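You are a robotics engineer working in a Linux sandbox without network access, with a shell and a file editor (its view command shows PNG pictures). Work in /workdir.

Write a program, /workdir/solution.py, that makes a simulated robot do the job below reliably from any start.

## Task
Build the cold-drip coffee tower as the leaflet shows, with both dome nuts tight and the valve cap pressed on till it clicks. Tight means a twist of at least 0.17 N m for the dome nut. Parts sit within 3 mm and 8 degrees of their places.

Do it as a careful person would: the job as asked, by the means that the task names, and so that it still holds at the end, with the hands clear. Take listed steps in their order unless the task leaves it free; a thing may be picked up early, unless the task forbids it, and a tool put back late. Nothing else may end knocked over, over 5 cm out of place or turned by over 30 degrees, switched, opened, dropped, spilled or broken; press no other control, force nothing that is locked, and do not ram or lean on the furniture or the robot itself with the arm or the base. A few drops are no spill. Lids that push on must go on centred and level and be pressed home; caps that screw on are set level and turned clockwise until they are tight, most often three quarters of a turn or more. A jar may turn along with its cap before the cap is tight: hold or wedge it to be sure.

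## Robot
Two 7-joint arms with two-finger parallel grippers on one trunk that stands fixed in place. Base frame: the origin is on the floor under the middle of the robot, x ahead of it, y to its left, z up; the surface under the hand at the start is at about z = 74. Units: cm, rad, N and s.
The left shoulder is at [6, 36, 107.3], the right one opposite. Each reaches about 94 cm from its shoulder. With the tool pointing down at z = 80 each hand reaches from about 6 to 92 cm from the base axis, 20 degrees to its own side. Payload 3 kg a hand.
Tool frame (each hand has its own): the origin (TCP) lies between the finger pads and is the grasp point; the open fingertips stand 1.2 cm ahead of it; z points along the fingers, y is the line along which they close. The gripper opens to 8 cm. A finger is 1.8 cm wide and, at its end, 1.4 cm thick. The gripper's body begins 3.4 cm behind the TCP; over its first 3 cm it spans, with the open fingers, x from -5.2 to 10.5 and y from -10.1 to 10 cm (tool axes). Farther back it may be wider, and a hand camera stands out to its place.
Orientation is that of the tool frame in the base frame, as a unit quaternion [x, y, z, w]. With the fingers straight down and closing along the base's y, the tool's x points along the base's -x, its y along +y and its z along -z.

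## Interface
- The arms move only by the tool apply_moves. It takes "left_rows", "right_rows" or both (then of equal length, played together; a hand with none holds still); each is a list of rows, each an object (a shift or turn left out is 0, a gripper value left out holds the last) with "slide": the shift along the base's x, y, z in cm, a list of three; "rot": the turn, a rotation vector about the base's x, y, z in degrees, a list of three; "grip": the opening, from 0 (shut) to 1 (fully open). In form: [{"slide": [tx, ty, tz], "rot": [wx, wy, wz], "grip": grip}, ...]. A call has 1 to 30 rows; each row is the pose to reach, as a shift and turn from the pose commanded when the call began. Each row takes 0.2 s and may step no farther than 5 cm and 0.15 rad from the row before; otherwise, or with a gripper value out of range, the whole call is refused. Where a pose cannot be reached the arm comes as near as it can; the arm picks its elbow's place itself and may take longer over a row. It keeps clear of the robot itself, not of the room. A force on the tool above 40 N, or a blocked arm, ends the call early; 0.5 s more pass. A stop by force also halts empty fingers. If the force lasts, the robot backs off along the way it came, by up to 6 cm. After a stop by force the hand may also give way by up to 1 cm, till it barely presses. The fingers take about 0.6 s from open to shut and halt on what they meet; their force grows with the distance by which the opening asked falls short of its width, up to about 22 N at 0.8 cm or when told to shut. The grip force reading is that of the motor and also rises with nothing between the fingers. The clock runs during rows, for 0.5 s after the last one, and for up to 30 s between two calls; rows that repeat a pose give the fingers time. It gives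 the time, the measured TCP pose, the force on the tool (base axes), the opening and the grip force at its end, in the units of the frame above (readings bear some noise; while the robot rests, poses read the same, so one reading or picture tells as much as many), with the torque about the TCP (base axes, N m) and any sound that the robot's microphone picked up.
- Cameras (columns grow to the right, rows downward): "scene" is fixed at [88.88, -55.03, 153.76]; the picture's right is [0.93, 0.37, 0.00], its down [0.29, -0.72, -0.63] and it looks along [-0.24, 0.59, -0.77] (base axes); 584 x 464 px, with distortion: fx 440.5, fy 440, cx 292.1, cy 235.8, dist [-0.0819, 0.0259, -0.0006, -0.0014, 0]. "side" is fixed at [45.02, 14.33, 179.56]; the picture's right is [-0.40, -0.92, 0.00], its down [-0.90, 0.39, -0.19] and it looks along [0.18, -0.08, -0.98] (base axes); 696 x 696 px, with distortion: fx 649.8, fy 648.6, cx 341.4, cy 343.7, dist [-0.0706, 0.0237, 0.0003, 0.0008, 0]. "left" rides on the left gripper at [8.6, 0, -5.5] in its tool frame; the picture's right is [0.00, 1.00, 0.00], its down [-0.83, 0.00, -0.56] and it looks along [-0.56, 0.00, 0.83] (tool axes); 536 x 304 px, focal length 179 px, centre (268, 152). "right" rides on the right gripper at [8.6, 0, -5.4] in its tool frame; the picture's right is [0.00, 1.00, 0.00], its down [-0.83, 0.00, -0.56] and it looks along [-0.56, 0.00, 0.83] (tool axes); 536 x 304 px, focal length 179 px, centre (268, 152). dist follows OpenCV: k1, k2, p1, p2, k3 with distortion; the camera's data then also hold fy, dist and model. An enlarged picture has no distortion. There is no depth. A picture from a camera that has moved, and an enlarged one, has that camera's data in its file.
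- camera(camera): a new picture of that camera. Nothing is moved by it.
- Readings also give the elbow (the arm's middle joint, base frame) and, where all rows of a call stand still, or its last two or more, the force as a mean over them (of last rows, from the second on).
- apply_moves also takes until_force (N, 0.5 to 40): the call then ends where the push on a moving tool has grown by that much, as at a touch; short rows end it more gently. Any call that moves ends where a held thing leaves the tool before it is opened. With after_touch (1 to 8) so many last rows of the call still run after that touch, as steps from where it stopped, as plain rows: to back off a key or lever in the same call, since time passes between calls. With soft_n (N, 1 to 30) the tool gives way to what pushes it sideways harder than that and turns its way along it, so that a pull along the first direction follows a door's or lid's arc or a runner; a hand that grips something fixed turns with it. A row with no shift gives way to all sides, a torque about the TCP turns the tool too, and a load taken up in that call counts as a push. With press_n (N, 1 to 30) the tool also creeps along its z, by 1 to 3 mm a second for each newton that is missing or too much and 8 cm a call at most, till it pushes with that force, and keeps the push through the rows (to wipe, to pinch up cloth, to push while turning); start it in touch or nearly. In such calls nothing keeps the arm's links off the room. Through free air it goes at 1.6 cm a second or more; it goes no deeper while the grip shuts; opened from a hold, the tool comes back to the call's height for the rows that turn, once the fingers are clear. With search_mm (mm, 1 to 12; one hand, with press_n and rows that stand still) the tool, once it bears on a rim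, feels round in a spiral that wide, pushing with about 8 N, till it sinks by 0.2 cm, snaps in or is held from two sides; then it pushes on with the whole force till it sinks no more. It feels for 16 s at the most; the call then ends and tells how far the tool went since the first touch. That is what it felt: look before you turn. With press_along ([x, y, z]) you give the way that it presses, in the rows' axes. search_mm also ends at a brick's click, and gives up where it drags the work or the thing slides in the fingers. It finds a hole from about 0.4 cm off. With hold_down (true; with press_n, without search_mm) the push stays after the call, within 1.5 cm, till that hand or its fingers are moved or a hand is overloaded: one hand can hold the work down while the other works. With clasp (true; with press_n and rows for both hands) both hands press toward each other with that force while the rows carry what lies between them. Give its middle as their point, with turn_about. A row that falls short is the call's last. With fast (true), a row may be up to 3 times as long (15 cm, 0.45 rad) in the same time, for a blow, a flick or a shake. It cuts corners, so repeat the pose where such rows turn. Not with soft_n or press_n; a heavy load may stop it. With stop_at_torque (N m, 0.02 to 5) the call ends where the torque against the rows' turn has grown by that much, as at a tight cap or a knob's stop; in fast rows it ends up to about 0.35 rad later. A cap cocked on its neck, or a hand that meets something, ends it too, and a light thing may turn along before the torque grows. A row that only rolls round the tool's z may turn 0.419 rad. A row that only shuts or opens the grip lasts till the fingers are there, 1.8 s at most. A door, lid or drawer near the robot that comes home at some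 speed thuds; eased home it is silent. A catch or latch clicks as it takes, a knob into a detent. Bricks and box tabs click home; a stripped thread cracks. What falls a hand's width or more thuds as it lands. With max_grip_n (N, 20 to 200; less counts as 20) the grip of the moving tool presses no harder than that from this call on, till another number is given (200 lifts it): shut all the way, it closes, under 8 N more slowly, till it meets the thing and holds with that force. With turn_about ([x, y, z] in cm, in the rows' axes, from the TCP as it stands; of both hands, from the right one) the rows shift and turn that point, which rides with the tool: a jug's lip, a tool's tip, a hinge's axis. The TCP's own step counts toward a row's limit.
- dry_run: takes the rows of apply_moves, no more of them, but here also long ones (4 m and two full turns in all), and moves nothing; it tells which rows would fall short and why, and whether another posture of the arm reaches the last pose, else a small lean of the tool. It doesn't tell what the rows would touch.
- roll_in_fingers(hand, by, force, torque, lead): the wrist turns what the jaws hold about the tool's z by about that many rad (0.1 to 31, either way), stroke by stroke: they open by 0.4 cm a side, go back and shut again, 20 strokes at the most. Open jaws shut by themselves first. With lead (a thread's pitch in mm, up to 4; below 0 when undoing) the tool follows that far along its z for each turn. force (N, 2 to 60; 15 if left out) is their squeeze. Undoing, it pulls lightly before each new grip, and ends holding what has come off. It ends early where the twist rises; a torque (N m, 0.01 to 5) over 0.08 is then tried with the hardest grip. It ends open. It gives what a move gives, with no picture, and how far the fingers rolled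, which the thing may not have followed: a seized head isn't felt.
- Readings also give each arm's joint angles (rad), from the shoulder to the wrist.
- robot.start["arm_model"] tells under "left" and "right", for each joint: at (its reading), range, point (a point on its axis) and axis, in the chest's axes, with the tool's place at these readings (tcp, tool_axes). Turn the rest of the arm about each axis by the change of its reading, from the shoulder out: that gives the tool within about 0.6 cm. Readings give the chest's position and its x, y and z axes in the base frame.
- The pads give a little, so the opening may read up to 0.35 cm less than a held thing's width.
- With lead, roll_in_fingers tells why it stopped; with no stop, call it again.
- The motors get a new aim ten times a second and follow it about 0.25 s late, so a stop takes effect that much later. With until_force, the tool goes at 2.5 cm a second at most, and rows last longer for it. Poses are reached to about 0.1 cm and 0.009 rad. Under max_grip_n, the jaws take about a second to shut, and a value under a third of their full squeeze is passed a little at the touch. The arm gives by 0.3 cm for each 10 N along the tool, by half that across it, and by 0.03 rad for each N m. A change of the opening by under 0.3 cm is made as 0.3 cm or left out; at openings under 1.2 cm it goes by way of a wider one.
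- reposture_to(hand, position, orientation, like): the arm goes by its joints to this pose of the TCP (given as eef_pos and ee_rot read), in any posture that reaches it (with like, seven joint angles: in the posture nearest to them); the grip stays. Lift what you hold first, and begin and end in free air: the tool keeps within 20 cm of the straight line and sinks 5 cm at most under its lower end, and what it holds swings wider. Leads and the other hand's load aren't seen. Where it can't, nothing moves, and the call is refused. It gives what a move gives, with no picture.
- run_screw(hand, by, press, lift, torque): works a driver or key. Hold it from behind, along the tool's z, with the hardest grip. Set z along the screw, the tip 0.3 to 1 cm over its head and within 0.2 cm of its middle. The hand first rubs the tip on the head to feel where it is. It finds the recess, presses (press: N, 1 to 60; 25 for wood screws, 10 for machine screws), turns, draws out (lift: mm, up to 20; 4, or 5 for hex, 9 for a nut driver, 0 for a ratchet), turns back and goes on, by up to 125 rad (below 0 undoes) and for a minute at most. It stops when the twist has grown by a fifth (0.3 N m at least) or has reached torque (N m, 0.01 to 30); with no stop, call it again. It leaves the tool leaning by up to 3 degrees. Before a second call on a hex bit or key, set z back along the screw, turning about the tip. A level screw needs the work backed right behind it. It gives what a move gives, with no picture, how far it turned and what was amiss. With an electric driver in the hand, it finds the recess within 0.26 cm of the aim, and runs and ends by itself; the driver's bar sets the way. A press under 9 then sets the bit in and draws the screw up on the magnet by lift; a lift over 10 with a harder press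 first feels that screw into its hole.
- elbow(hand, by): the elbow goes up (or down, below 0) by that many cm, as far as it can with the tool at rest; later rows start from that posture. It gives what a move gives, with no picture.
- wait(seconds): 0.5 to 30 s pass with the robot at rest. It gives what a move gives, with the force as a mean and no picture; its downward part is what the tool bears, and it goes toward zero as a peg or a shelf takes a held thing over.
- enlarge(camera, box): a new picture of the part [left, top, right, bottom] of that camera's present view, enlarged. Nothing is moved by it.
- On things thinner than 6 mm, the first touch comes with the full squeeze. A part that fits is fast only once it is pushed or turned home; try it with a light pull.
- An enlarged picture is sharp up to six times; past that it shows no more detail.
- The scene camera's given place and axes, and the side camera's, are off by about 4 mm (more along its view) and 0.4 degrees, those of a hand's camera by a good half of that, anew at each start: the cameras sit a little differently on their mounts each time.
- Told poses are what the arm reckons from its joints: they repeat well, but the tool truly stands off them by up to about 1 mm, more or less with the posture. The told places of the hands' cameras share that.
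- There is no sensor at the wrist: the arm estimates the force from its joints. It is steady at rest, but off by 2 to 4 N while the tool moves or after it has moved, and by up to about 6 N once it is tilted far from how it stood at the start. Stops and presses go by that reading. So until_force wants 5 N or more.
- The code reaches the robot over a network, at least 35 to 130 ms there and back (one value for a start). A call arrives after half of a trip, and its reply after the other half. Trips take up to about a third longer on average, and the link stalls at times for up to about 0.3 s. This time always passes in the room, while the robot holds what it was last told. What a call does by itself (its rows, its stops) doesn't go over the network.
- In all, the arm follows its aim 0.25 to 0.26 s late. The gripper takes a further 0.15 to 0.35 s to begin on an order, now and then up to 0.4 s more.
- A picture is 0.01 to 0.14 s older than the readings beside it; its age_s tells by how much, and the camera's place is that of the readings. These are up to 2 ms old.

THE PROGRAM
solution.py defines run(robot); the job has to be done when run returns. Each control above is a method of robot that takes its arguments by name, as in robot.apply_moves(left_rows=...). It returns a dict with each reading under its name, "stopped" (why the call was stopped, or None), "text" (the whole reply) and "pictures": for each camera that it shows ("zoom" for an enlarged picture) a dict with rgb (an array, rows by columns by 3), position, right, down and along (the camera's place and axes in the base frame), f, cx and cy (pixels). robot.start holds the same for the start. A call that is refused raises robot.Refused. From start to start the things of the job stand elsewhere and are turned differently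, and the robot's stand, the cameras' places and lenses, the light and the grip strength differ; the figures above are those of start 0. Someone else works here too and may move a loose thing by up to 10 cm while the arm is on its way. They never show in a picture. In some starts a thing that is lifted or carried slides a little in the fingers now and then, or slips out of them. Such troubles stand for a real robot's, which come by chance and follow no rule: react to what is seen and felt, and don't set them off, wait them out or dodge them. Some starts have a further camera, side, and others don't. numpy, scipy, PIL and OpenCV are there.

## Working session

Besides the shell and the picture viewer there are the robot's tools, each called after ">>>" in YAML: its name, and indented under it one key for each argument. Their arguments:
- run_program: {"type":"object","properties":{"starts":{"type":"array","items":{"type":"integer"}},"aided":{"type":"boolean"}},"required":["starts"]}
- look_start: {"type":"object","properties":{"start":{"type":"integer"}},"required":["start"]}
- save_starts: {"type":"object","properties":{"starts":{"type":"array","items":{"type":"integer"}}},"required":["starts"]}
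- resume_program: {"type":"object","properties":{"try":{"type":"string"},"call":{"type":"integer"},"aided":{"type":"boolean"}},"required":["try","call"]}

Start 0 reads:
clock: 0.0
left_eef_pos: [52.95, 22.3, 102.27]
left_ee_rot: [0.0, 1.0, 0.0, 0.0]
left_wrist_force: [0.0, 0.0, 0.0]
left_torque: [0.0, 0.0, 0.0]
left_gripper_width: 7.99
left_finger_force: 0.0
left_joint angles: [0.166, -0.117, 0.117, 2.337, 0.017, 0.922, 0.272]
left_elbow: [10.2, 34.29, 139.61]
right_eef_pos: [54.83, -18.34, 106.94]
right_ee_rot: [-0.001, 1.0, 0.0, 0.0]
right_wrist_force: [0.0, 0.0, 0.0]
right_torque: [0.0, 0.0, 0.0]
right_gripper_width: 7.99
right_finger_force: 0.1
right_joint angles: [0.257, -0.08, 0.089, 2.169, 0.009, 1.052, 0.34]
right_elbow: [11.31, -33.89, 139.51]
chest position: [0.0, -0.01, 107.3]
chest axes: [[1.0, 0.0004, 0.0], [-0.0004, 1.0, 0.0], [0.0, 0.0, 1.0]]
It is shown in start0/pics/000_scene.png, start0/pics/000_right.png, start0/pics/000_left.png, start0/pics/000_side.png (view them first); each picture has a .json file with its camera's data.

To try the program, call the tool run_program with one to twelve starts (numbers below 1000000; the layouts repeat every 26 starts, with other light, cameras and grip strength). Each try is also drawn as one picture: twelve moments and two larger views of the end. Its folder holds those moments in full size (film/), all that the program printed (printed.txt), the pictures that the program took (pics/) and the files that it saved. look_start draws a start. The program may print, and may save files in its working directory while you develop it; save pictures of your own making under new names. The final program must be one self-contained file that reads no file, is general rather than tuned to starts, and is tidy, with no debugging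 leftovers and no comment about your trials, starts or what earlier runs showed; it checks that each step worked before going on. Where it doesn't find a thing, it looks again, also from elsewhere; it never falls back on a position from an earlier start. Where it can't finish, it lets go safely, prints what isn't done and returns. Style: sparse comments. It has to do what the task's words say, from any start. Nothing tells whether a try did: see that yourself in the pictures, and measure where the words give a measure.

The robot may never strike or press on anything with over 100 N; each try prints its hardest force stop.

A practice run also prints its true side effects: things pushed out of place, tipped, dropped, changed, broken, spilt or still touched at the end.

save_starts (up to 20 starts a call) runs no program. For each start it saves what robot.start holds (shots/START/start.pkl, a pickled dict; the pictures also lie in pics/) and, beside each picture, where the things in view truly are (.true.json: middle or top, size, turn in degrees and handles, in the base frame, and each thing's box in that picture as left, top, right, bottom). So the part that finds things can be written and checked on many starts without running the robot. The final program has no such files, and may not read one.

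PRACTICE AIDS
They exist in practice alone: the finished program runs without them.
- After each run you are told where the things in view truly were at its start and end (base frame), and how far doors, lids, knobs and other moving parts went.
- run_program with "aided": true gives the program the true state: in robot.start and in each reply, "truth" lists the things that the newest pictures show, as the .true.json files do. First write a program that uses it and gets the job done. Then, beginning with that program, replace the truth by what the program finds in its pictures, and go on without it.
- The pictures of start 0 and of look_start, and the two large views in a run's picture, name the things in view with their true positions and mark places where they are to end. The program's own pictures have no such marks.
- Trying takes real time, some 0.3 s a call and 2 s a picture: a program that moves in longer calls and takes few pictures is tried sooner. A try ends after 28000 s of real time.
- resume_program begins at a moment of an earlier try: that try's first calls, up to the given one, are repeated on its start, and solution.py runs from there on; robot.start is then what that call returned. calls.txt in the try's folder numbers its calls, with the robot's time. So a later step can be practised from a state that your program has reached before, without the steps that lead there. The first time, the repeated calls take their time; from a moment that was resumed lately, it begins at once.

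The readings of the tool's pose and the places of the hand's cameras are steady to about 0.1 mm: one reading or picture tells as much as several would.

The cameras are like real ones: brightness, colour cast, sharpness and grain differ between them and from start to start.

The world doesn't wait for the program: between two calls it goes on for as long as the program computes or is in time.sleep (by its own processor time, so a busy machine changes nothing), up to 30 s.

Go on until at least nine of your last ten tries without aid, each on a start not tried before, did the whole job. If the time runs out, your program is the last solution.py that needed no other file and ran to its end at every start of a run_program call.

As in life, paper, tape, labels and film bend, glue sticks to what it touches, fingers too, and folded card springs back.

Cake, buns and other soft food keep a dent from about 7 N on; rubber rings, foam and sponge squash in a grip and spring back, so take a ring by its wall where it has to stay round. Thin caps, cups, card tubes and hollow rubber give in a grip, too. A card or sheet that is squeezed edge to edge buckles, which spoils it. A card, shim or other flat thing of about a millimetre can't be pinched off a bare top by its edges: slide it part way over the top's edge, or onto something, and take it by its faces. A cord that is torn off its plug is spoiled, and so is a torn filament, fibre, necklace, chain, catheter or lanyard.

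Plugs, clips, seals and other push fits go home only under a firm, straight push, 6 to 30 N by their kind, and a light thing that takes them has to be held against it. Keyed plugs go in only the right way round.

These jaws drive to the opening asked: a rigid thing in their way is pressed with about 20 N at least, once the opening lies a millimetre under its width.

```bash
cd /workdir; ls -laR . | head -50; cat start0/pics/*.json; nproc; python3 -V; python3 -c "import cv2, scipy, numpy; print(cv2.__version__, scipy.__version__, numpy.__version__)"
```

```text
.:
total 16
drwxr-xr-x  4 agent agent 4096 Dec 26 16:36 .
drwxr-xr-x 22 root  root  4096 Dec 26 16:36 ..
drwxr-xr-x  2 agent agent 4096 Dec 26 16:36 pics
drwxr-xr-x  3 agent agent 4096 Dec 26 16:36 start0

./pics:
total 8
drwxr-xr-x 2 agent agent 4096 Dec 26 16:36 .
drwxr-xr-x 4 agent agent 4096 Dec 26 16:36 ..

./start0:
total 12
drwxr-xr-x 3 agent agent 4096 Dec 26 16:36 .
drwxr-xr-x 4 agent agent 4096 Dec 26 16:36 ..
drwxr-xr-x 2 agent agent 4096 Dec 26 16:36 pics

./start0/pics:
total 1704
drwxr-xr-x 2 agent agent   4096 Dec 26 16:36 .
drwxr-xr-x 3 agent agent   4096 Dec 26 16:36 ..
-rw-r--r-- 1 agent agent    191 Jan  1  1970 000_left.json
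-rw-r--r-- 1 agent agent 227433 Jan  1  1970 000_left.png
-rw-r--r-- 1 agent agent    193 Jan  1  1970 000_right.json
-rw-r--r-- 1 agent agent 277717 Jan  1  1970 000_right.png
-rw-r--r-- 1 agent agent    276 Jan  1  1970 000_scene.json
-rw-r--r-- 1 agent agent 444286 Jan  1  1970 000_scene.png
-rw-r--r-- 1 agent agent    275 Jan  1  1970 000_side.json
-rw-r--r-- 1 agent agent 762152 Jan  1  1970 000_side.png
{"position": [44.39, 22.31, 107.8], "right": [-0.0001, 1.0, 0.0003], "down": [0.8272, -0.0001, 0.562], "along": [0.562, 0.0004, -0.8272], "f": 179.3, "cx": 268.0, "cy": 152.0, "age_s": 0.036}{"position": [46.3, -18.43, 112.34], "right": [-0.0004, 1.0, 0.0005], "down": [0.8271, 0.0001, 0.5622], "along": [0.5622, 0.0006, -0.8271], "f": 179.3, "cx": 268.0, "cy": 152.0, "age_s": 0.029}{"position": [88.88, -55.03, 153.76], "right": [0.9287, 0.3709, 0.0], "down": [0.2867, -0.7181, -0.6342], "along": [-0.2352, 0.5889, -0.7732], "f": 440.5, "cx": 292.1, "cy": 235.8, "fy": 440.0, "dist": [-0.0819, 0.0259, -0.0006, -0.0014, 0], "model": "radial", "age_s": 0.028}{"position": [45.02, 14.33, 179.56], "right": [-0.4025, -0.9154, 0.0], "down": [-0.8979, 0.3948, -0.1949], "along": [0.1784, -0.0784, -0.9808], "f": 649.8, "cx": 341.4, "cy": 343.7, "fy": 648.6, "dist": [-0.0706, 0.0237, 0.0003, 0.0008, 0], "model": "radial", "age_s": 0.047}2
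Python 3.13.15
4.12.0 1.16.1 2.3.5
```

View /workdir/start0/pics/000_scene.png

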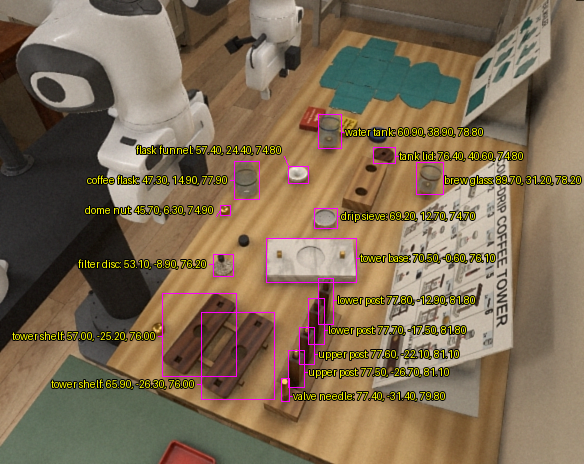

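View /workdir/start0/pics/000_side.png

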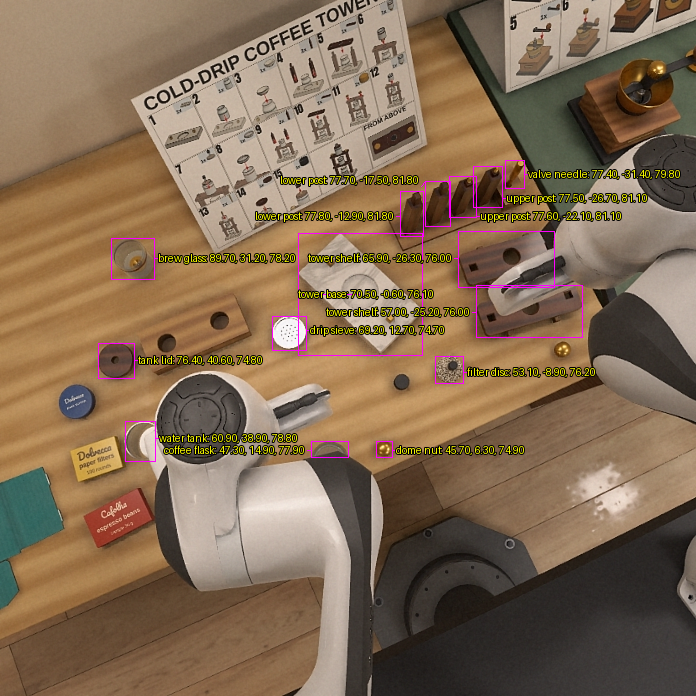

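View /workdir/start0/pics/000_left.png

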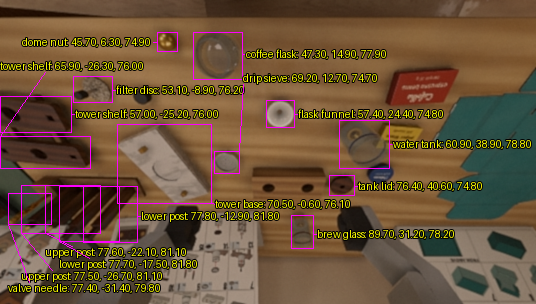

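View /workdir/start0/pics/000_right.png

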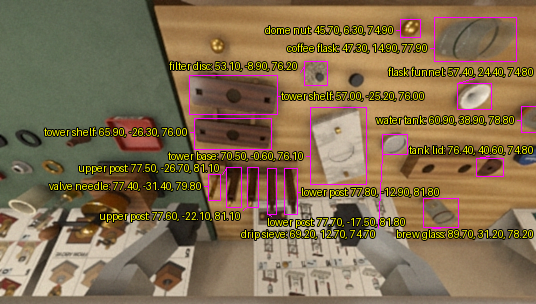

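>>> save_starts:
  starts: [0,1,2,3,4,5,6,7,8,9,10,11,12,13,14,15,16,17,18,19]

```text
shots/0: start.pkl, pics/000_scene.true.json, pics/000_right.true.json, pics/000_left.true.json, pics/000_side.true.json
shots/1: start.pkl, pics/000_scene.true.json, pics/000_right.true.json, pics/000_left.true.json, pics/000_side.true.json
shots/2: start.pkl, pics/000_scene.true.json, pics/000_right.true.json, pics/000_left.true.json, pics/000_side.true.json
shots/3: start.pkl, pics/000_scene.true.json, pics/000_right.true.json, pics/000_left.true.json, pics/000_side.true.json
shots/4: start.pkl, pics/000_scene.true.json, pics/000_right.true.json, pics/000_left.true.json, pics/000_side.true.json
shots/5: start.pkl, pics/000_scene.true.json, pics/000_right.true.json, pics/000_left.true.json, pics/000_side.true.json
shots/6: start.pkl, pics/000_scene.true.json, pics/000_right.true.json, pics/000_left.true.json, pics/000_side.true.json
shots/7: start.pkl, pics/000_scene.true.json, pics/000_right.true.json, pics/000_left.true.json, pics/000_side.true.json
shots/8: start.pkl, pics/000_scene.true.json, pics/000_right.true.json, pics/000_left.true.json, pics/000_side.true.json
shots/9: start.pkl, pics/000_scene.true.json, pics/000_right.true.json, pics/000_left.true.json, pics/000_side.true.json
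shots/10: start.pkl, pics/000_scene.true.json, pics/000_right.true.json, pics/000_left.true.json, pics/000_side.true.json
shots/11: start.pkl, pics/000_scene.true.json, pics/000_right.true.json, pics/000_left.true.json, pics/000_side.true.json
shots/12: start.pkl, pics/000_scene.true.json, pics/000_right.true.json, pics/000_left.true.json, pics/000_side.true.json
shots/13: start.pkl, pics/000_scene.true.json, pics/000_right.true.json, pics/000_left.true.json, pics/000_side.true.json
shots/14: start.pkl, pics/000_scene.true.json, pics/000_right.true.json, pics/000_left.true.json, pics/000_side.true.json
shots/15: start.pkl, pics/000_scene.true.json, pics/000_right.true.json, pics/000_left.true.json, pics/000_side.true.json
shots/16: start.pkl, pics/000_scene.true.json, pics/000_right.true.json, pics/000_left.true.json, pics/000_side.true.json
shots/17: start.pkl, pics/000_scene.true.json, pics/000_right.true.json, pics/000_left.true.json, pics/000_side.true.json
shots/18: start.pkl, pics/000_scene.true.json, pics/000_right.true.json, pics/000_left.true.json, pics/000_side.true.json
shots/19: start.pkl, pics/000_scene.true.json, pics/000_right.true.json, pics/000_left.true.json, pics/000_side.true.json
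```

```bash
cd /workdir; cat > solution.py <<'EOF'
import numpy as np, pickle
def run(robot):
    print(robot.start.keys())
    print(robot.start['text'])
    print(robot.start['arm_model'])
    r=robot.enlarge(camera='side', box=[120,0,440,260])
    print(r.keys()); print(r['text'])
    for b in ([130,60,260,190],[230,20,360,150],[310,0,440,130],[160,130,290,260],[250,90,380,220],[320,60,450,190]):
        r=robot.enlarge(camera='side', box=b)
    r=robot.enlarge(camera='scene', box=[360,140,540,400])
    print({k:(v if k!='rgb' else v.shape) for k,v in r['pictures']['zoom'].items()})
    print([m for m in dir(robot) if not m.startswith('_')])
EOF
```

```text
(no output)
```

>>> run_program:
  starts: [0]
  aided: true

```text
start 0: the program ran to its end; ended at 1 s after 8 calls; force stops 0; side effects: none; picture: runs/002_start0/film.png
truly, at the start (base frame, cm): tower base middle [70.5, -0.6, 76.1], turned 21.0 degrees; lower post middle [77.8, -12.9, 81.8], turned -91.0 degrees; upper post middle [77.6, -22.1, 81.1], turned -91.0 degrees; tower shelf middle [57.0, -25.2, 76.0], turned -97.0 degrees; lower post middle [77.7, -17.5, 81.8], turned -91.0 degrees; upper post middle [77.5, -26.7, 81.1], turned -91.0 degrees; tower shelf middle [65.9, -26.3, 76.0], turned -97.0 degrees; coffee flask middle [47.3, 14.9, 77.9], turned 23.0 degrees; flask funnel middle [57.4, 24.4, 74.8], turned 174.0 degrees; brew glass middle [89.7, 31.2, 78.2], turned 161.0 degrees; water tank middle [60.9, 38.9, 78.8], turned 109.0 degrees; filter disc middle [53.1, -8.9, 76.2], turned -58.0 degrees; drip sieve middle [69.2, 12.7, 74.7], turned 142.0 degrees; valve needle middle [77.4, -31.4, 79.8], turned -91.0 degrees; tank lid middle [76.4, 40.6, 74.8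], turned 73.0 degrees; dome nut middle [45.7, 6.3, 74.9], turned -2.0 degrees
truly, at the end (base frame, cm): tower base middle [70.5, -0.6, 76.1], turned 21.0 degrees; lower post middle [77.8, -12.9, 81.8], turned -91.0 degrees; upper post middle [77.6, -22.1, 81.1], turned -91.0 degrees; tower shelf middle [57.0, -25.2, 76.0], turned -97.0 degrees; lower post middle [77.7, -17.5, 81.8], turned -91.0 degrees; upper post middle [77.5, -26.7, 81.1], turned -91.0 degrees; tower shelf middle [65.9, -26.3, 76.0], turned -97.0 degrees; coffee flask middle [47.3, 14.9, 77.9], turned 23.0 degrees; flask funnel middle [57.4, 24.4, 74.8], turned 174.0 degrees; brew glass middle [89.7, 31.2, 78.2], turned 161.0 degrees; water tank middle [60.9, 38.9, 78.8], turned 109.0 degrees; filter disc middle [53.1, -8.9, 76.2], turned -58.0 degrees; drip sieve middle [69.2, 12.7, 74.7], turned 142.0 degrees; valve needle middle [77.4, -31.4, 79.8], turned -91.0 degrees; tank lid middle [76.4, 40.6, 74.8], turned 73.0 degrees; dome nut middle [45.7, 6.3, 74.9], turned -2.0 degrees
 0.0]
left_gripper_width: 7.99
left_finger_force: 0.0
left_joint angles: [0.166, -0.117, 0.117, 2.337, 0.017, 0.922, 0.272]
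left_elbow: [10.2, 34.29, 139.61]
right_eef_pos: [54.83, -18.34, 106.94]
right_ee_rot: [-0.001, 1.0, 0.0, 0.0]
right_wrist_force: [0.0, 0.0, 0.0]
right_torque: [0.0, 0.0, 0.0]
right_gripper_width: 7.99
right_finger_force: 0.1
right_joint angles: [0.257, -0.08, 0.089, 2.169, 0.009, 1.052, 0.34]
right_elbow: [11.31, -33.89, 139.51]
chest position: [0.0, -0.01, 107.3]
chest axes: [[1.0, 0.0004, 0.0], [-0.0004, 1.0, 0.0], [0.0, 0.0, 1.0]]
{'left': {'at': [0.16511, -0.11659, 0.11746, 2.33612, 0.0171, 0.92118, 0.27192], 'range': [[-2.86234, 2.86234], [-1.72788, 1.72788], [-2.86234, 2.86234], [0.10472, 3.03687], [-2.86234, 2.86234], [-0.57596, 3.12414], [-3.64774, 2.07694]], 'point': [[6.0, 36.0, 0.0], [6.0, 36.0, 0.0], [2.38, 36.6, 31.39], [10.24, 34.31, 32.34], [44.47, 24.64, 15.68], [44.47, 24.64, 15.68], [52.95, 22.28, 4.98]], 'axis': [[0.0, 0.0, -1.0], [0.1644, 0.9864, 0.0], [0.1147, -0.0191, -0.9932], [0.2781, 0.9605, 0.0136], [-0.7672, 0.2135, 0.6048], [0.2682, 0.9634, 0.0001], [-0.0001, 0.0, 1.0]], 'slides': [False, False, False, False, False, False, False], 'tcp': [52.95, 22.28, -5.02], 'tool_axes': [[-1.0, -0.0004, -0.0001], [-0.0004, 1.0, 0.0], [0.0001, 0.0, -1.0]]}, 'right': {'at': [0.25604, -0.08081, 0.08849, 2.16875, 0.0082, 1.05313, 0.33947], 'range': [[-2.86234, 2.86234], [-1.72788, 1.72788], [-2.86234, 2.86234], [0.10472, 3.03687], [-2.86234, 2.86234], [-0.57596, 3.12414], [-3.64774, 2.07694]], 'point': [[6.0, -36.0, 0.0], [6.0, -36.0, 0.0], [3.53, -36.65, 31.5], [11.27, -33.87, 32.16], [46.55, -21.31, 20.34], [46.55, -21.31, 20.34], [54.85, -18.37, 9.64]], 'axis': [[0.0, 0.0, 1.0], [-0.2532, 0.9674, 0.0], [-0.0782, -0.0205, 0.9967], [-0.3375, 0.9413, -0.0071], [0.8193, 0.29, -0.4946], [-0.3336, 0.9427, 0.0], [0.0003, 0.0001, -1.0]], 'slides': [False, False, False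, False, False, False, False], 'tcp': [54.86, -18.37, -0.36], 'tool_axes': [[-1.0, -0.0006, -0.0003], [-0.0006, 1.0, 0.0001], [0.0003, 0.0001, -1.0]]}}
dict_keys(['stopped', 'text', '2.12 times; it has an f, cx and cy of its own', 'truth', 'pictures'])
2.12 times; it has an f, cx and cy of its own
{'position': array([ 88.88, -55.03, 153.76]), 'right': array([0.9287, 0.3709, 0.    ]), 'down': array([ 0.2867, -0.7181, -0.6342]), 'along': array([-0.2352,  0.5889, -0.7732]), 'f': 755.4, 'cx': 46.2, 'cy': 169.2, 'age_s': 0.044, 'rgb': (462, 584, 3)}
['Refused', 'start']
```

```bash
cd /workdir; ls -R runs | head -50; cat runs/002_start0/printed.txt | head -30; cat runs/002_start0/calls.txt; python3 -m json.tool shots/0/pics/000_side.true.json | head -150
```

```text
runs:
002_start0

runs/002_start0:
calls.txt
film
film.png
pics
printed.txt
solution.py

runs/002_start0/film:
00_0s.png
01_0s.png
02_0s.png
03_0s.png
04_0s.png
05_0s.png
06_1s.png
07_1s.png
08_1s.png
09_1s.png
10_1s.png
11_1s.png

runs/002_start0/pics:
000_left.json
000_left.png
000_right.json
000_right.png
000_scene.json
000_scene.png
000_side.json
000_side.png
001_zoom.json
001_zoom.png
002_zoom.json
002_zoom.png
003_zoom.json
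003_zoom.png
004_zoom.json
004_zoom.png
005_zoom.json
005_zoom.png
006_zoom.json
006_zoom.png
007_zoom.json
007_zoom.png
008_zoom.json
008_zoom.png
dict_keys(['stopped', 'text', 'clock', 'left_eef_pos', 'left_ee_rot', 'left_wrist_force', 'left_torque', 'left_gripper_width', 'left_finger_force', 'left_joint angles', 'left_elbow', 'right_eef_pos', 'right_ee_rot', 'right_wrist_force', 'right_torque', 'right_gripper_width', 'right_finger_force', 'right_joint angles', 'right_elbow', 'chest position', 'chest axes', 'truth', 'pictures', 'arm_model'])
clock: 0.0
left_eef_pos: [52.95, 22.3, 102.27]
left_ee_rot: [0.0, 1.0, 0.0, 0.0]
left_wrist_force: [0.0, 0.0, 0.0]
left_torque: [0.0, 0.0, 0.0]
left_gripper_width: 7.99
left_finger_force: 0.0
left_joint angles: [0.166, -0.117, 0.117, 2.337, 0.017, 0.922, 0.272]
left_elbow: [10.2, 34.29, 139.61]
right_eef_pos: [54.83, -18.34, 106.94]
right_ee_rot: [-0.001, 1.0, 0.0, 0.0]
right_wrist_force: [0.0, 0.0, 0.0]
right_torque: [0.0, 0.0, 0.0]
right_gripper_width: 7.99
right_finger_force: 0.1
right_joint angles: [0.257, -0.08, 0.089, 2.169, 0.009, 1.052, 0.34]
right_elbow: [11.31, -33.89, 139.51]
chest position: [0.0, -0.01, 107.3]
chest axes: [[1.0, 0.0004, 0.0], [-0.0004, 1.0, 0.0], [0.0, 0.0, 1.0]]
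{'left': {'at': [0.16511, -0.11659, 0.11746, 2.33612, 0.0171, 0.92118, 0.27192], 'range': [[-2.86234, 2.86234], [-1.72788, 1.72788], [-2.86234, 2.86234], [0.10472, 3.03687], [-2.86234, 2.86234], [-0.57596, 3.12414], [-3.64774, 2.07694]], 'point': [[6.0, 36.0, 0.0], [6.0, 36.0, 0.0], [2.38, 36.6, 31.39], [10.24, 34.31, 32.34], [44.47, 24.64, 15.68], [44.47, 24.64, 15.68], [52.95, 22.28, 4.98]], 'axis': [[0.0, 0.0, -1.0], [0.1644, 0.9864, 0.0], [0.1147, -0.0191, -0.9932], [0.2781, 0.9605, 0.0136], [-0.7672, 0.2135, 0.6048], [0.2682, 0.9634, 0.0001], [-0.0001, 0.0, 1.0]], 'slides': [False, False, False, False, False, False, False], 'tcp': [52.95, 22.28, -5.02], 'tool_axes': [[-1.0, -0.0004, -0.0001], [-0.0004, 1.0, 0.0], [0.0001, 0.0, -1.0]]}, 'right': {'at': [0.25604, -0.08081, 0.08849, 2.16875, 0.0082, 1.05313, 0.33947], 'range': [[-2.86234, 2.86234], [-1.72788, 1.72788], [-2.86234, 2.86234], [0.10472, 3.03687], [-2.86234, 2.86234], [-0.57596, 3.12414], [-3.64774, 2.07694]], 'point': [[6.0, -36.0, 0.0], [6.0, -36.0, 0.0], [3.53, -36.65, 31.5], [11.27, -33.87, 32.16], [46.55, -21.31, 20.34], [46.55, -21.31, 20.34], [54.85, -18.37, 9.64]], 'axis': [[0.0, 0.0, 1.0], [-0.2532, 0.9674, 0.0], [-0.0782, -0.0205, 0.9967], [-0.3375, 0.9413, -0.0071], [0.8193, 0.29, -0.4946], [-0.3336, 0.9427, 0.0], [0.0003, 0.0001, -1.0]], 'slides': [False, False, False, False, False, False, False], 'tcp': [54.86, -18.37, -0.36], 'tool_axes': [[-1.0, -0.0006, -0.0003], [-0.0006, 1.0, 0.0001], [0.0003, 0.0001, -1.0]]}}
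dict_keys(['stopped', 'text', '2.12 times; it has an f, cx and cy of its own', 'truth', 'pictures'])
2.12 times; it has an f, cx and cy of its own
{'position': array([ 88.88, -55.03, 153.76]), 'right': array([0.9287, 0.3709, 0.    ]), 'down': array([ 0.2867, -0.7181, -0.6342]), 'along': array([-0.2352,  0.5889, -0.7732]), 'f': 755.4, 'cx': 46.2, 'cy': 169.2, 'age_s': 0.044, 'rgb': (462, 584, 3)}
['Refused', 'start']
1 0.1 s enlarge
2 0.2 s enlarge
3 0.3 s enlarge
4 0.4 s enlarge
5 0.5 s enlarge
6 0.5 s enlarge
7 0.6 s enlarge
8 0.7 s enlarge
{
    "time_s": 0.0,
    "things": [
        {
            "name": "tower base",
            "centre": [
                70.5,
                -0.6,
                76.1
            ],
            "size": [
                19.0,
                10.0,
                4.3
            ],
            "yaw": 21.0,
            "tilt": 0,
            "foot_top_z": [
                74.0,
                78.3
            ],
            "box": [
                298,
                233,
                422,
                355
            ]
        },
        {
            "name": "lower post",
            "centre": [
                77.8,
                -12.9,
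                81.8
            ],
            "size": [
                2.0,
                2.0,
                13.7
            ],
            "yaw": -91.0,
            "tilt": 0,
            "foot_top_z": [
                75.0,
                88.7
            ],
            "box": [
                400,
                191,
                423,
                236
            ]
        },
        {
            "name": "upper post",
            "centre": [
                77.6,
                -22.1,
                81.1
            ],
            "size": [
                2.0,
                2.0,
                12.2
            ],
            "yaw": -91.0,
            "tilt": 0,
            "foot_top_z": [
                75.0,
                87.2
            ],
            "box": [
                449,
                176,
                476,
                217
            ]
        },
        {
            "name": "tower shelf",
            "centre": [
                57.0,
                -25.2,
                76.0
            ],
            "size": [
                17.0,
                5.6,
                1.2
            ],
            "yaw": -97.0,
            "tilt": 0,
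            "foot_top_z": [
                75.4,
                76.6
            ],
            "box": [
                476,
                285,
                582,
                337
            ]
        },
        {
            "name": "lower post",
            "centre": [
                77.7,
                -17.5,
                81.8
            ],
            "size": [
                2.0,
                2.0,
                13.7
            ],
            "yaw": -91.0,
            "tilt": 0,
            "foot_top_z": [
                75.0,
                88.7
            ],
            "box": [
                425,
                181,
                450,
                226
            ]
        },
        {
            "name": "upper post",
            "centre": [
                77.5,
                -26.7,
                81.1
            ],
            "size": [
                2.0,
                2.0,
                12.2
            ],
            "yaw": -91.0,
            "tilt": 0,
            "foot_top_z": [
                75.0,
                87.2
            ],
            "box": [
                473,
                166,
                502,
```

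View /workdir/runs/002_start0/pics/001_zoom.png

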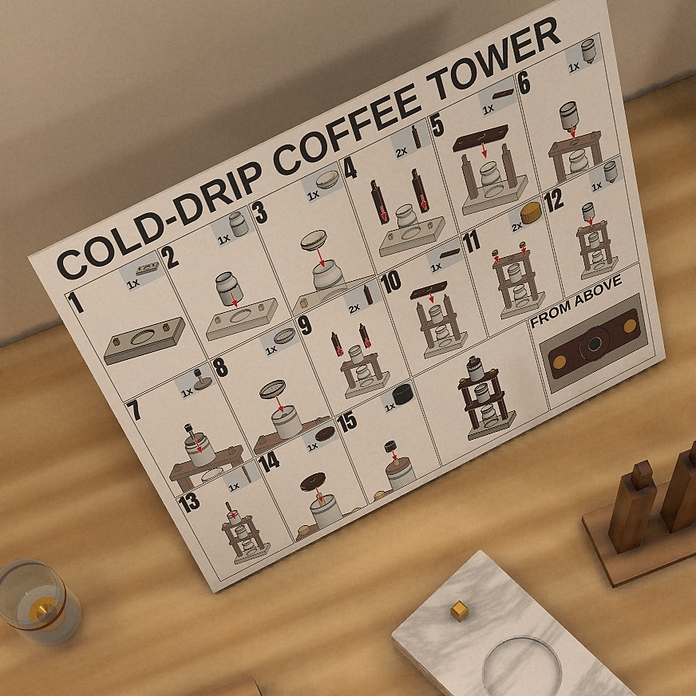

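```bash
cd /workdir; python3 - <<'EOF'
import json,pickle
for s in range(20):
    seen={}
    for c in ['scene','side','left','right']:
        try: d=json.load(open(f'shots/{s}/pics/000_{c}.true.json'))
        except Exception as e: print('no',c); continue
        for t in d['things']:
            seen[(t['name'],tuple(t['centre']))]=t
        ks=set(d.keys())
    print('start',s,ks)
    for k,t in sorted(seen.items()):
        if s<3: print('  ',{a:b for a,b in t.items() if a!='box'})
EOF
```

```text
start 0 {'things', 'time_s'}
   {'name': 'brew glass', 'centre': [89.7, 31.2, 78.2], 'size': [5.2, 5.2, 8.4], 'yaw': 161.0, 'tilt': 0, 'foot_top_z': [74.0, 82.4]}
   {'name': 'coffee flask', 'centre': [47.3, 14.9, 77.9], 'size': [5.8, 5.8, 7.8], 'yaw': 23.0, 'tilt': 0, 'foot_top_z': [74.0, 81.8]}
   {'name': 'dome nut', 'centre': [45.7, 6.3, 74.9], 'size': [2.5, 2.5, 1.8], 'yaw': -2.0, 'tilt': 0, 'foot_top_z': [74.0, 75.8]}
   {'name': 'drip sieve', 'centre': [69.2, 12.7, 74.7], 'size': [5.5, 5.5, 1.5], 'yaw': 142.0, 'tilt': 0, 'foot_top_z': [74.0, 75.5]}
   {'name': 'filter disc', 'centre': [53.1, -8.9, 76.2], 'size': [4.4, 4.4, 4.5], 'yaw': -58.0, 'tilt': 0, 'foot_top_z': [74.0, 78.5]}
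   {'name': 'flask funnel', 'centre': [57.4, 24.4, 74.8], 'size': [5.2, 5.2, 1.7], 'yaw': 174.0, 'tilt': 0, 'foot_top_z': [74.0, 75.7]}
   {'name': 'lower post', 'centre': [77.7, -17.5, 81.8], 'size': [2.0, 2.0, 13.7], 'yaw': -91.0, 'tilt': 0, 'foot_top_z': [75.0, 88.7]}
   {'name': 'lower post', 'centre': [77.8, -12.9, 81.8], 'size': [2.0, 2.0, 13.7], 'yaw': -91.0, 'tilt': 0, 'foot_top_z': [75.0, 88.7]}
   {'name': 'tank lid', 'centre': [76.4, 40.6, 74.8], 'size': [5.8, 5.8, 1.6], 'yaw': 73.0, 'tilt': 0, 'foot_top_z': [74.0, 75.6]}
   {'name': 'tower base', 'centre': [70.5, -0.6, 76.1], 'size': [19.0, 10.0, 4.3], 'yaw': 21.0, 'tilt': 0, 'foot_top_z': [74.0, 78.3]}
   {'name': 'tower shelf', 'centre': [57.0, -25.2, 76.0], 'size': [17.0, 5.6, 1.2], 'yaw': -97.0, 'tilt': 0, 'foot_top_z': [75.4, 76.6]}
   {'name': 'tower shelf', 'centre': [65.9, -26.3, 76.0], 'size': [17.0, 5.6, 1.2], 'yaw': -97.0, 'tilt': 0, 'foot_top_z': [75.4, 76.6]}
   {'name': 'upper post', 'centre': [77.5, -26.7, 81.1], 'size': [2.0, 2.0, 12.2], 'yaw': -91.0, 'tilt': 0, 'foot_top_z': [75.0, 87.2]}
   {'name': 'upper post', 'centre': [77.6, -22.1, 81.1], 'size': [2.0, 2.0, 12.2], 'yaw': -91.0, 'tilt': 0, 'foot_top_z': [75.0, 87.2]}
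   {'name': 'valve needle', 'centre': [77.4, -31.4, 79.8], 'size': [1.2, 1.2, 10.8], 'yaw': -91.0, 'tilt': 0, 'foot_top_z': [74.4, 85.2]}
   {'name': 'water tank', 'centre': [60.9, 38.9, 78.8], 'size': [5.8, 5.8, 9.6], 'yaw': 109.0, 'tilt': 0, 'foot_top_z': [74.0, 83.6]}
start 1 {'things', 'time_s'}
   {'name': 'brew glass', 'centre': [86.2, 17.0, 76.9], 'size': [5.2, 5.2, 8.4], 'yaw': -114.0, 'tilt': 55, 'foot_top_z': [71.5, 82.3]}
   {'name': 'coffee flask', 'centre': [58.6, 6.8, 77.9], 'size': [5.8, 5.8, 7.8], 'yaw': -35.0, 'tilt': 0, 'foot_top_z': [74.0, 81.8]}
   {'name': 'dome nut', 'centre': [55.5, -6.1, 74.9], 'size': [2.5, 2.5, 1.8], 'yaw': 92.0, 'tilt': 0, 'foot_top_z': [74.0, 75.8]}
   {'name': 'drip sieve', 'centre': [68.6, 11.9, 74.7], 'size': [5.5, 5.5, 1.5], 'yaw': -96.0, 'tilt': 0, 'foot_top_z': [74.0, 75.5]}
   {'name': 'filter disc', 'centre': [62.2, -2.1, 76.2], 'size': [4.4, 4.4, 4.5], 'yaw': -121.0, 'tilt': 0, 'foot_top_z': [74.0, 78.5]}
   {'name': 'flask funnel', 'centre': [50.3, -0.5, 74.8], 'size': [5.2, 5.2, 1.7], 'yaw': -178.0, 'tilt': 0, 'foot_top_z': [74.0, 75.7]}
   {'name': 'lower post', 'centre': [85.2, -18.8, 81.8], 'size': [2.0, 2.0, 13.7], 'yaw': -89.0, 'tilt': 0, 'foot_top_z': [75.0, 88.7]}
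   {'name': 'lower post', 'centre': [85.3, -23.4, 81.8], 'size': [2.0, 2.0, 13.7], 'yaw': -89.0, 'tilt': 0, 'foot_top_z': [75.0, 88.7]}
   {'name': 'tank lid', 'centre': [58.7, 24.7, 74.8], 'size': [5.8, 5.8, 1.6], 'yaw': 55.0, 'tilt': 0, 'foot_top_z': [74.0, 75.6]}
   {'name': 'tower base', 'centre': [77.3, -3.5, 76.1], 'size': [19.0, 10.0, 4.3], 'yaw': -85.0, 'tilt': 0, 'foot_top_z': [74.0, 78.3]}
   {'name': 'tower shelf', 'centre': [60.6, -16.0, 74.6], 'size': [17.0, 5.6, 1.2], 'yaw': 17.0, 'tilt': 0, 'foot_top_z': [74.0, 75.2]}
   {'name': 'tower shelf', 'centre': [71.9, -32.8, 75.9], 'size': [17.0, 5.6, 1.2], 'yaw': -79.0, 'tilt': 9, 'foot_top_z': [74.0, 77.8]}
   {'name': 'upper post', 'centre': [85.4, -32.6, 81.1], 'size': [2.0, 2.0, 12.2], 'yaw': -89.0, 'tilt': 0, 'foot_top_z': [75.0, 87.2]}
   {'name': 'upper post', 'centre': [85.4, -28.0, 81.1], 'size': [2.0, 2.0, 12.2], 'yaw': -89.0, 'tilt': 0, 'foot_top_z': [75.0, 87.2]}
   {'name': 'valve needle', 'centre': [85.5, -37.3, 79.8], 'size': [1.2, 1.2, 10.8], 'yaw': -89.0, 'tilt': 0, 'foot_top_z': [74.4, 85.2]}
   {'name': 'water tank', 'centre': [68.6, 26.6, 78.8], 'size': [5.8, 5.8, 9.6], 'yaw': -165.0, 'tilt': 0, 'foot_top_z': [74.0, 83.6]}
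start 2 {'things', 'time_s'}
   {'name': 'brew glass', 'centre': [71.0, 36.0, 78.2], 'size': [5.2, 5.2, 8.4], 'yaw': -16.0, 'tilt': 0, 'foot_top_z': [74.0, 82.4]}
   {'name': 'coffee flask', 'centre': [58.9, 21.9, 77.9], 'size': [5.8, 5.8, 7.8], 'yaw': -152.0, 'tilt': 0, 'foot_top_z': [74.0, 81.8]}
   {'name': 'dome nut', 'centre': [53.4, -13.0, 74.9], 'size': [2.5, 2.5, 1.8], 'yaw': 112.0, 'tilt': 0, 'foot_top_z': [74.0, 75.8]}
   {'name': 'drip sieve', 'centre': [49.9, 26.3, 74.7], 'size': [5.5, 5.5, 1.5], 'yaw': 80.0, 'tilt': 0, 'foot_top_z': [74.0, 75.5]}
   {'name': 'filter disc', 'centre': [42.5, -13.3, 76.2], 'size': [4.4, 4.4, 4.5], 'yaw': -153.0, 'tilt': 0, 'foot_top_z': [74.0, 78.5]}
   {'name': 'flask funnel', 'centre': [56.7, 9.0, 74.8], 'size': [5.2, 5.2, 1.7], 'yaw': -153.0, 'tilt': 0, 'foot_top_z': [74.0, 75.7]}
   {'name': 'lower post', 'centre': [74.1, -24.0, 81.8], 'size': [2.0, 2.0, 13.7], 'yaw': -97.0, 'tilt': 0, 'foot_top_z': [75.0, 88.7]}
   {'name': 'lower post', 'centre': [74.7, -19.5, 81.8], 'size': [2.0, 2.0, 13.7], 'yaw': -97.0, 'tilt': 0, 'foot_top_z': [75.0, 88.7]}
   {'name': 'tank lid', 'centre': [46.2, 0.5, 74.8], 'size': [5.8, 5.8, 1.6], 'yaw': -66.0, 'tilt': 0, 'foot_top_z': [74.0, 75.6]}
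   {'name': 'tower base', 'centre': [68.0, -3.4, 76.1], 'size': [19.0, 10.0, 4.3], 'yaw': 8.0, 'tilt': 0, 'foot_top_z': [74.0, 78.3]}
   {'name': 'tower shelf', 'centre': [48.9, -28.2, 76.0], 'size': [17.0, 5.6, 1.2], 'yaw': -76.0, 'tilt': 0, 'foot_top_z': [75.4, 76.6]}
   {'name': 'tower shelf', 'centre': [59.5, -27.3, 76.0], 'size': [17.0, 5.6, 1.2], 'yaw': -82.0, 'tilt': 0, 'foot_top_z': [75.4, 76.6]}
   {'name': 'upper post', 'centre': [73.0, -33.1, 81.1], 'size': [2.0, 2.0, 12.2], 'yaw': -97.0, 'tilt': 0, 'foot_top_z': [75.0, 87.2]}
   {'name': 'upper post', 'centre': [73.6, -28.6, 81.1], 'size': [2.0, 2.0, 12.2], 'yaw': -97.0, 'tilt': 0, 'foot_top_z': [75.0, 87.2]}
   {'name': 'valve needle', 'centre': [72.3, -37.8, 79.8], 'size': [1.2, 1.2, 10.8], 'yaw': -97.0, 'tilt': 0, 'foot_top_z': [74.4, 85.2]}
   {'name': 'water tank', 'centre': [44.1, 16.4, 78.8], 'size': [5.8, 5.8, 9.6], 'yaw': 52.0, 'tilt': 0, 'foot_top_z': [74.0, 83.6]}
start 3 {'things', 'time_s'}
start 4 {'things', 'time_s'}
start 5 {'things', 'time_s'}
start 6 {'things', 'time_s'}
start 7 {'things', 'time_s'}
start 8 {'things', 'time_s'}
start 9 {'things', 'time_s'}
start 10 {'things', 'time_s'}
start 11 {'things', 'time_s'}
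start 12 {'things', 'time_s'}
start 13 {'things', 'time_s'}
start 14 {'things', 'time_s'}
start 15 {'things', 'time_s'}
start 16 {'things', 'time_s'}
start 17 {'things', 'time_s'}
start 18 {'things', 'time_s'}
start 19 {'things', 'time_s'}
```

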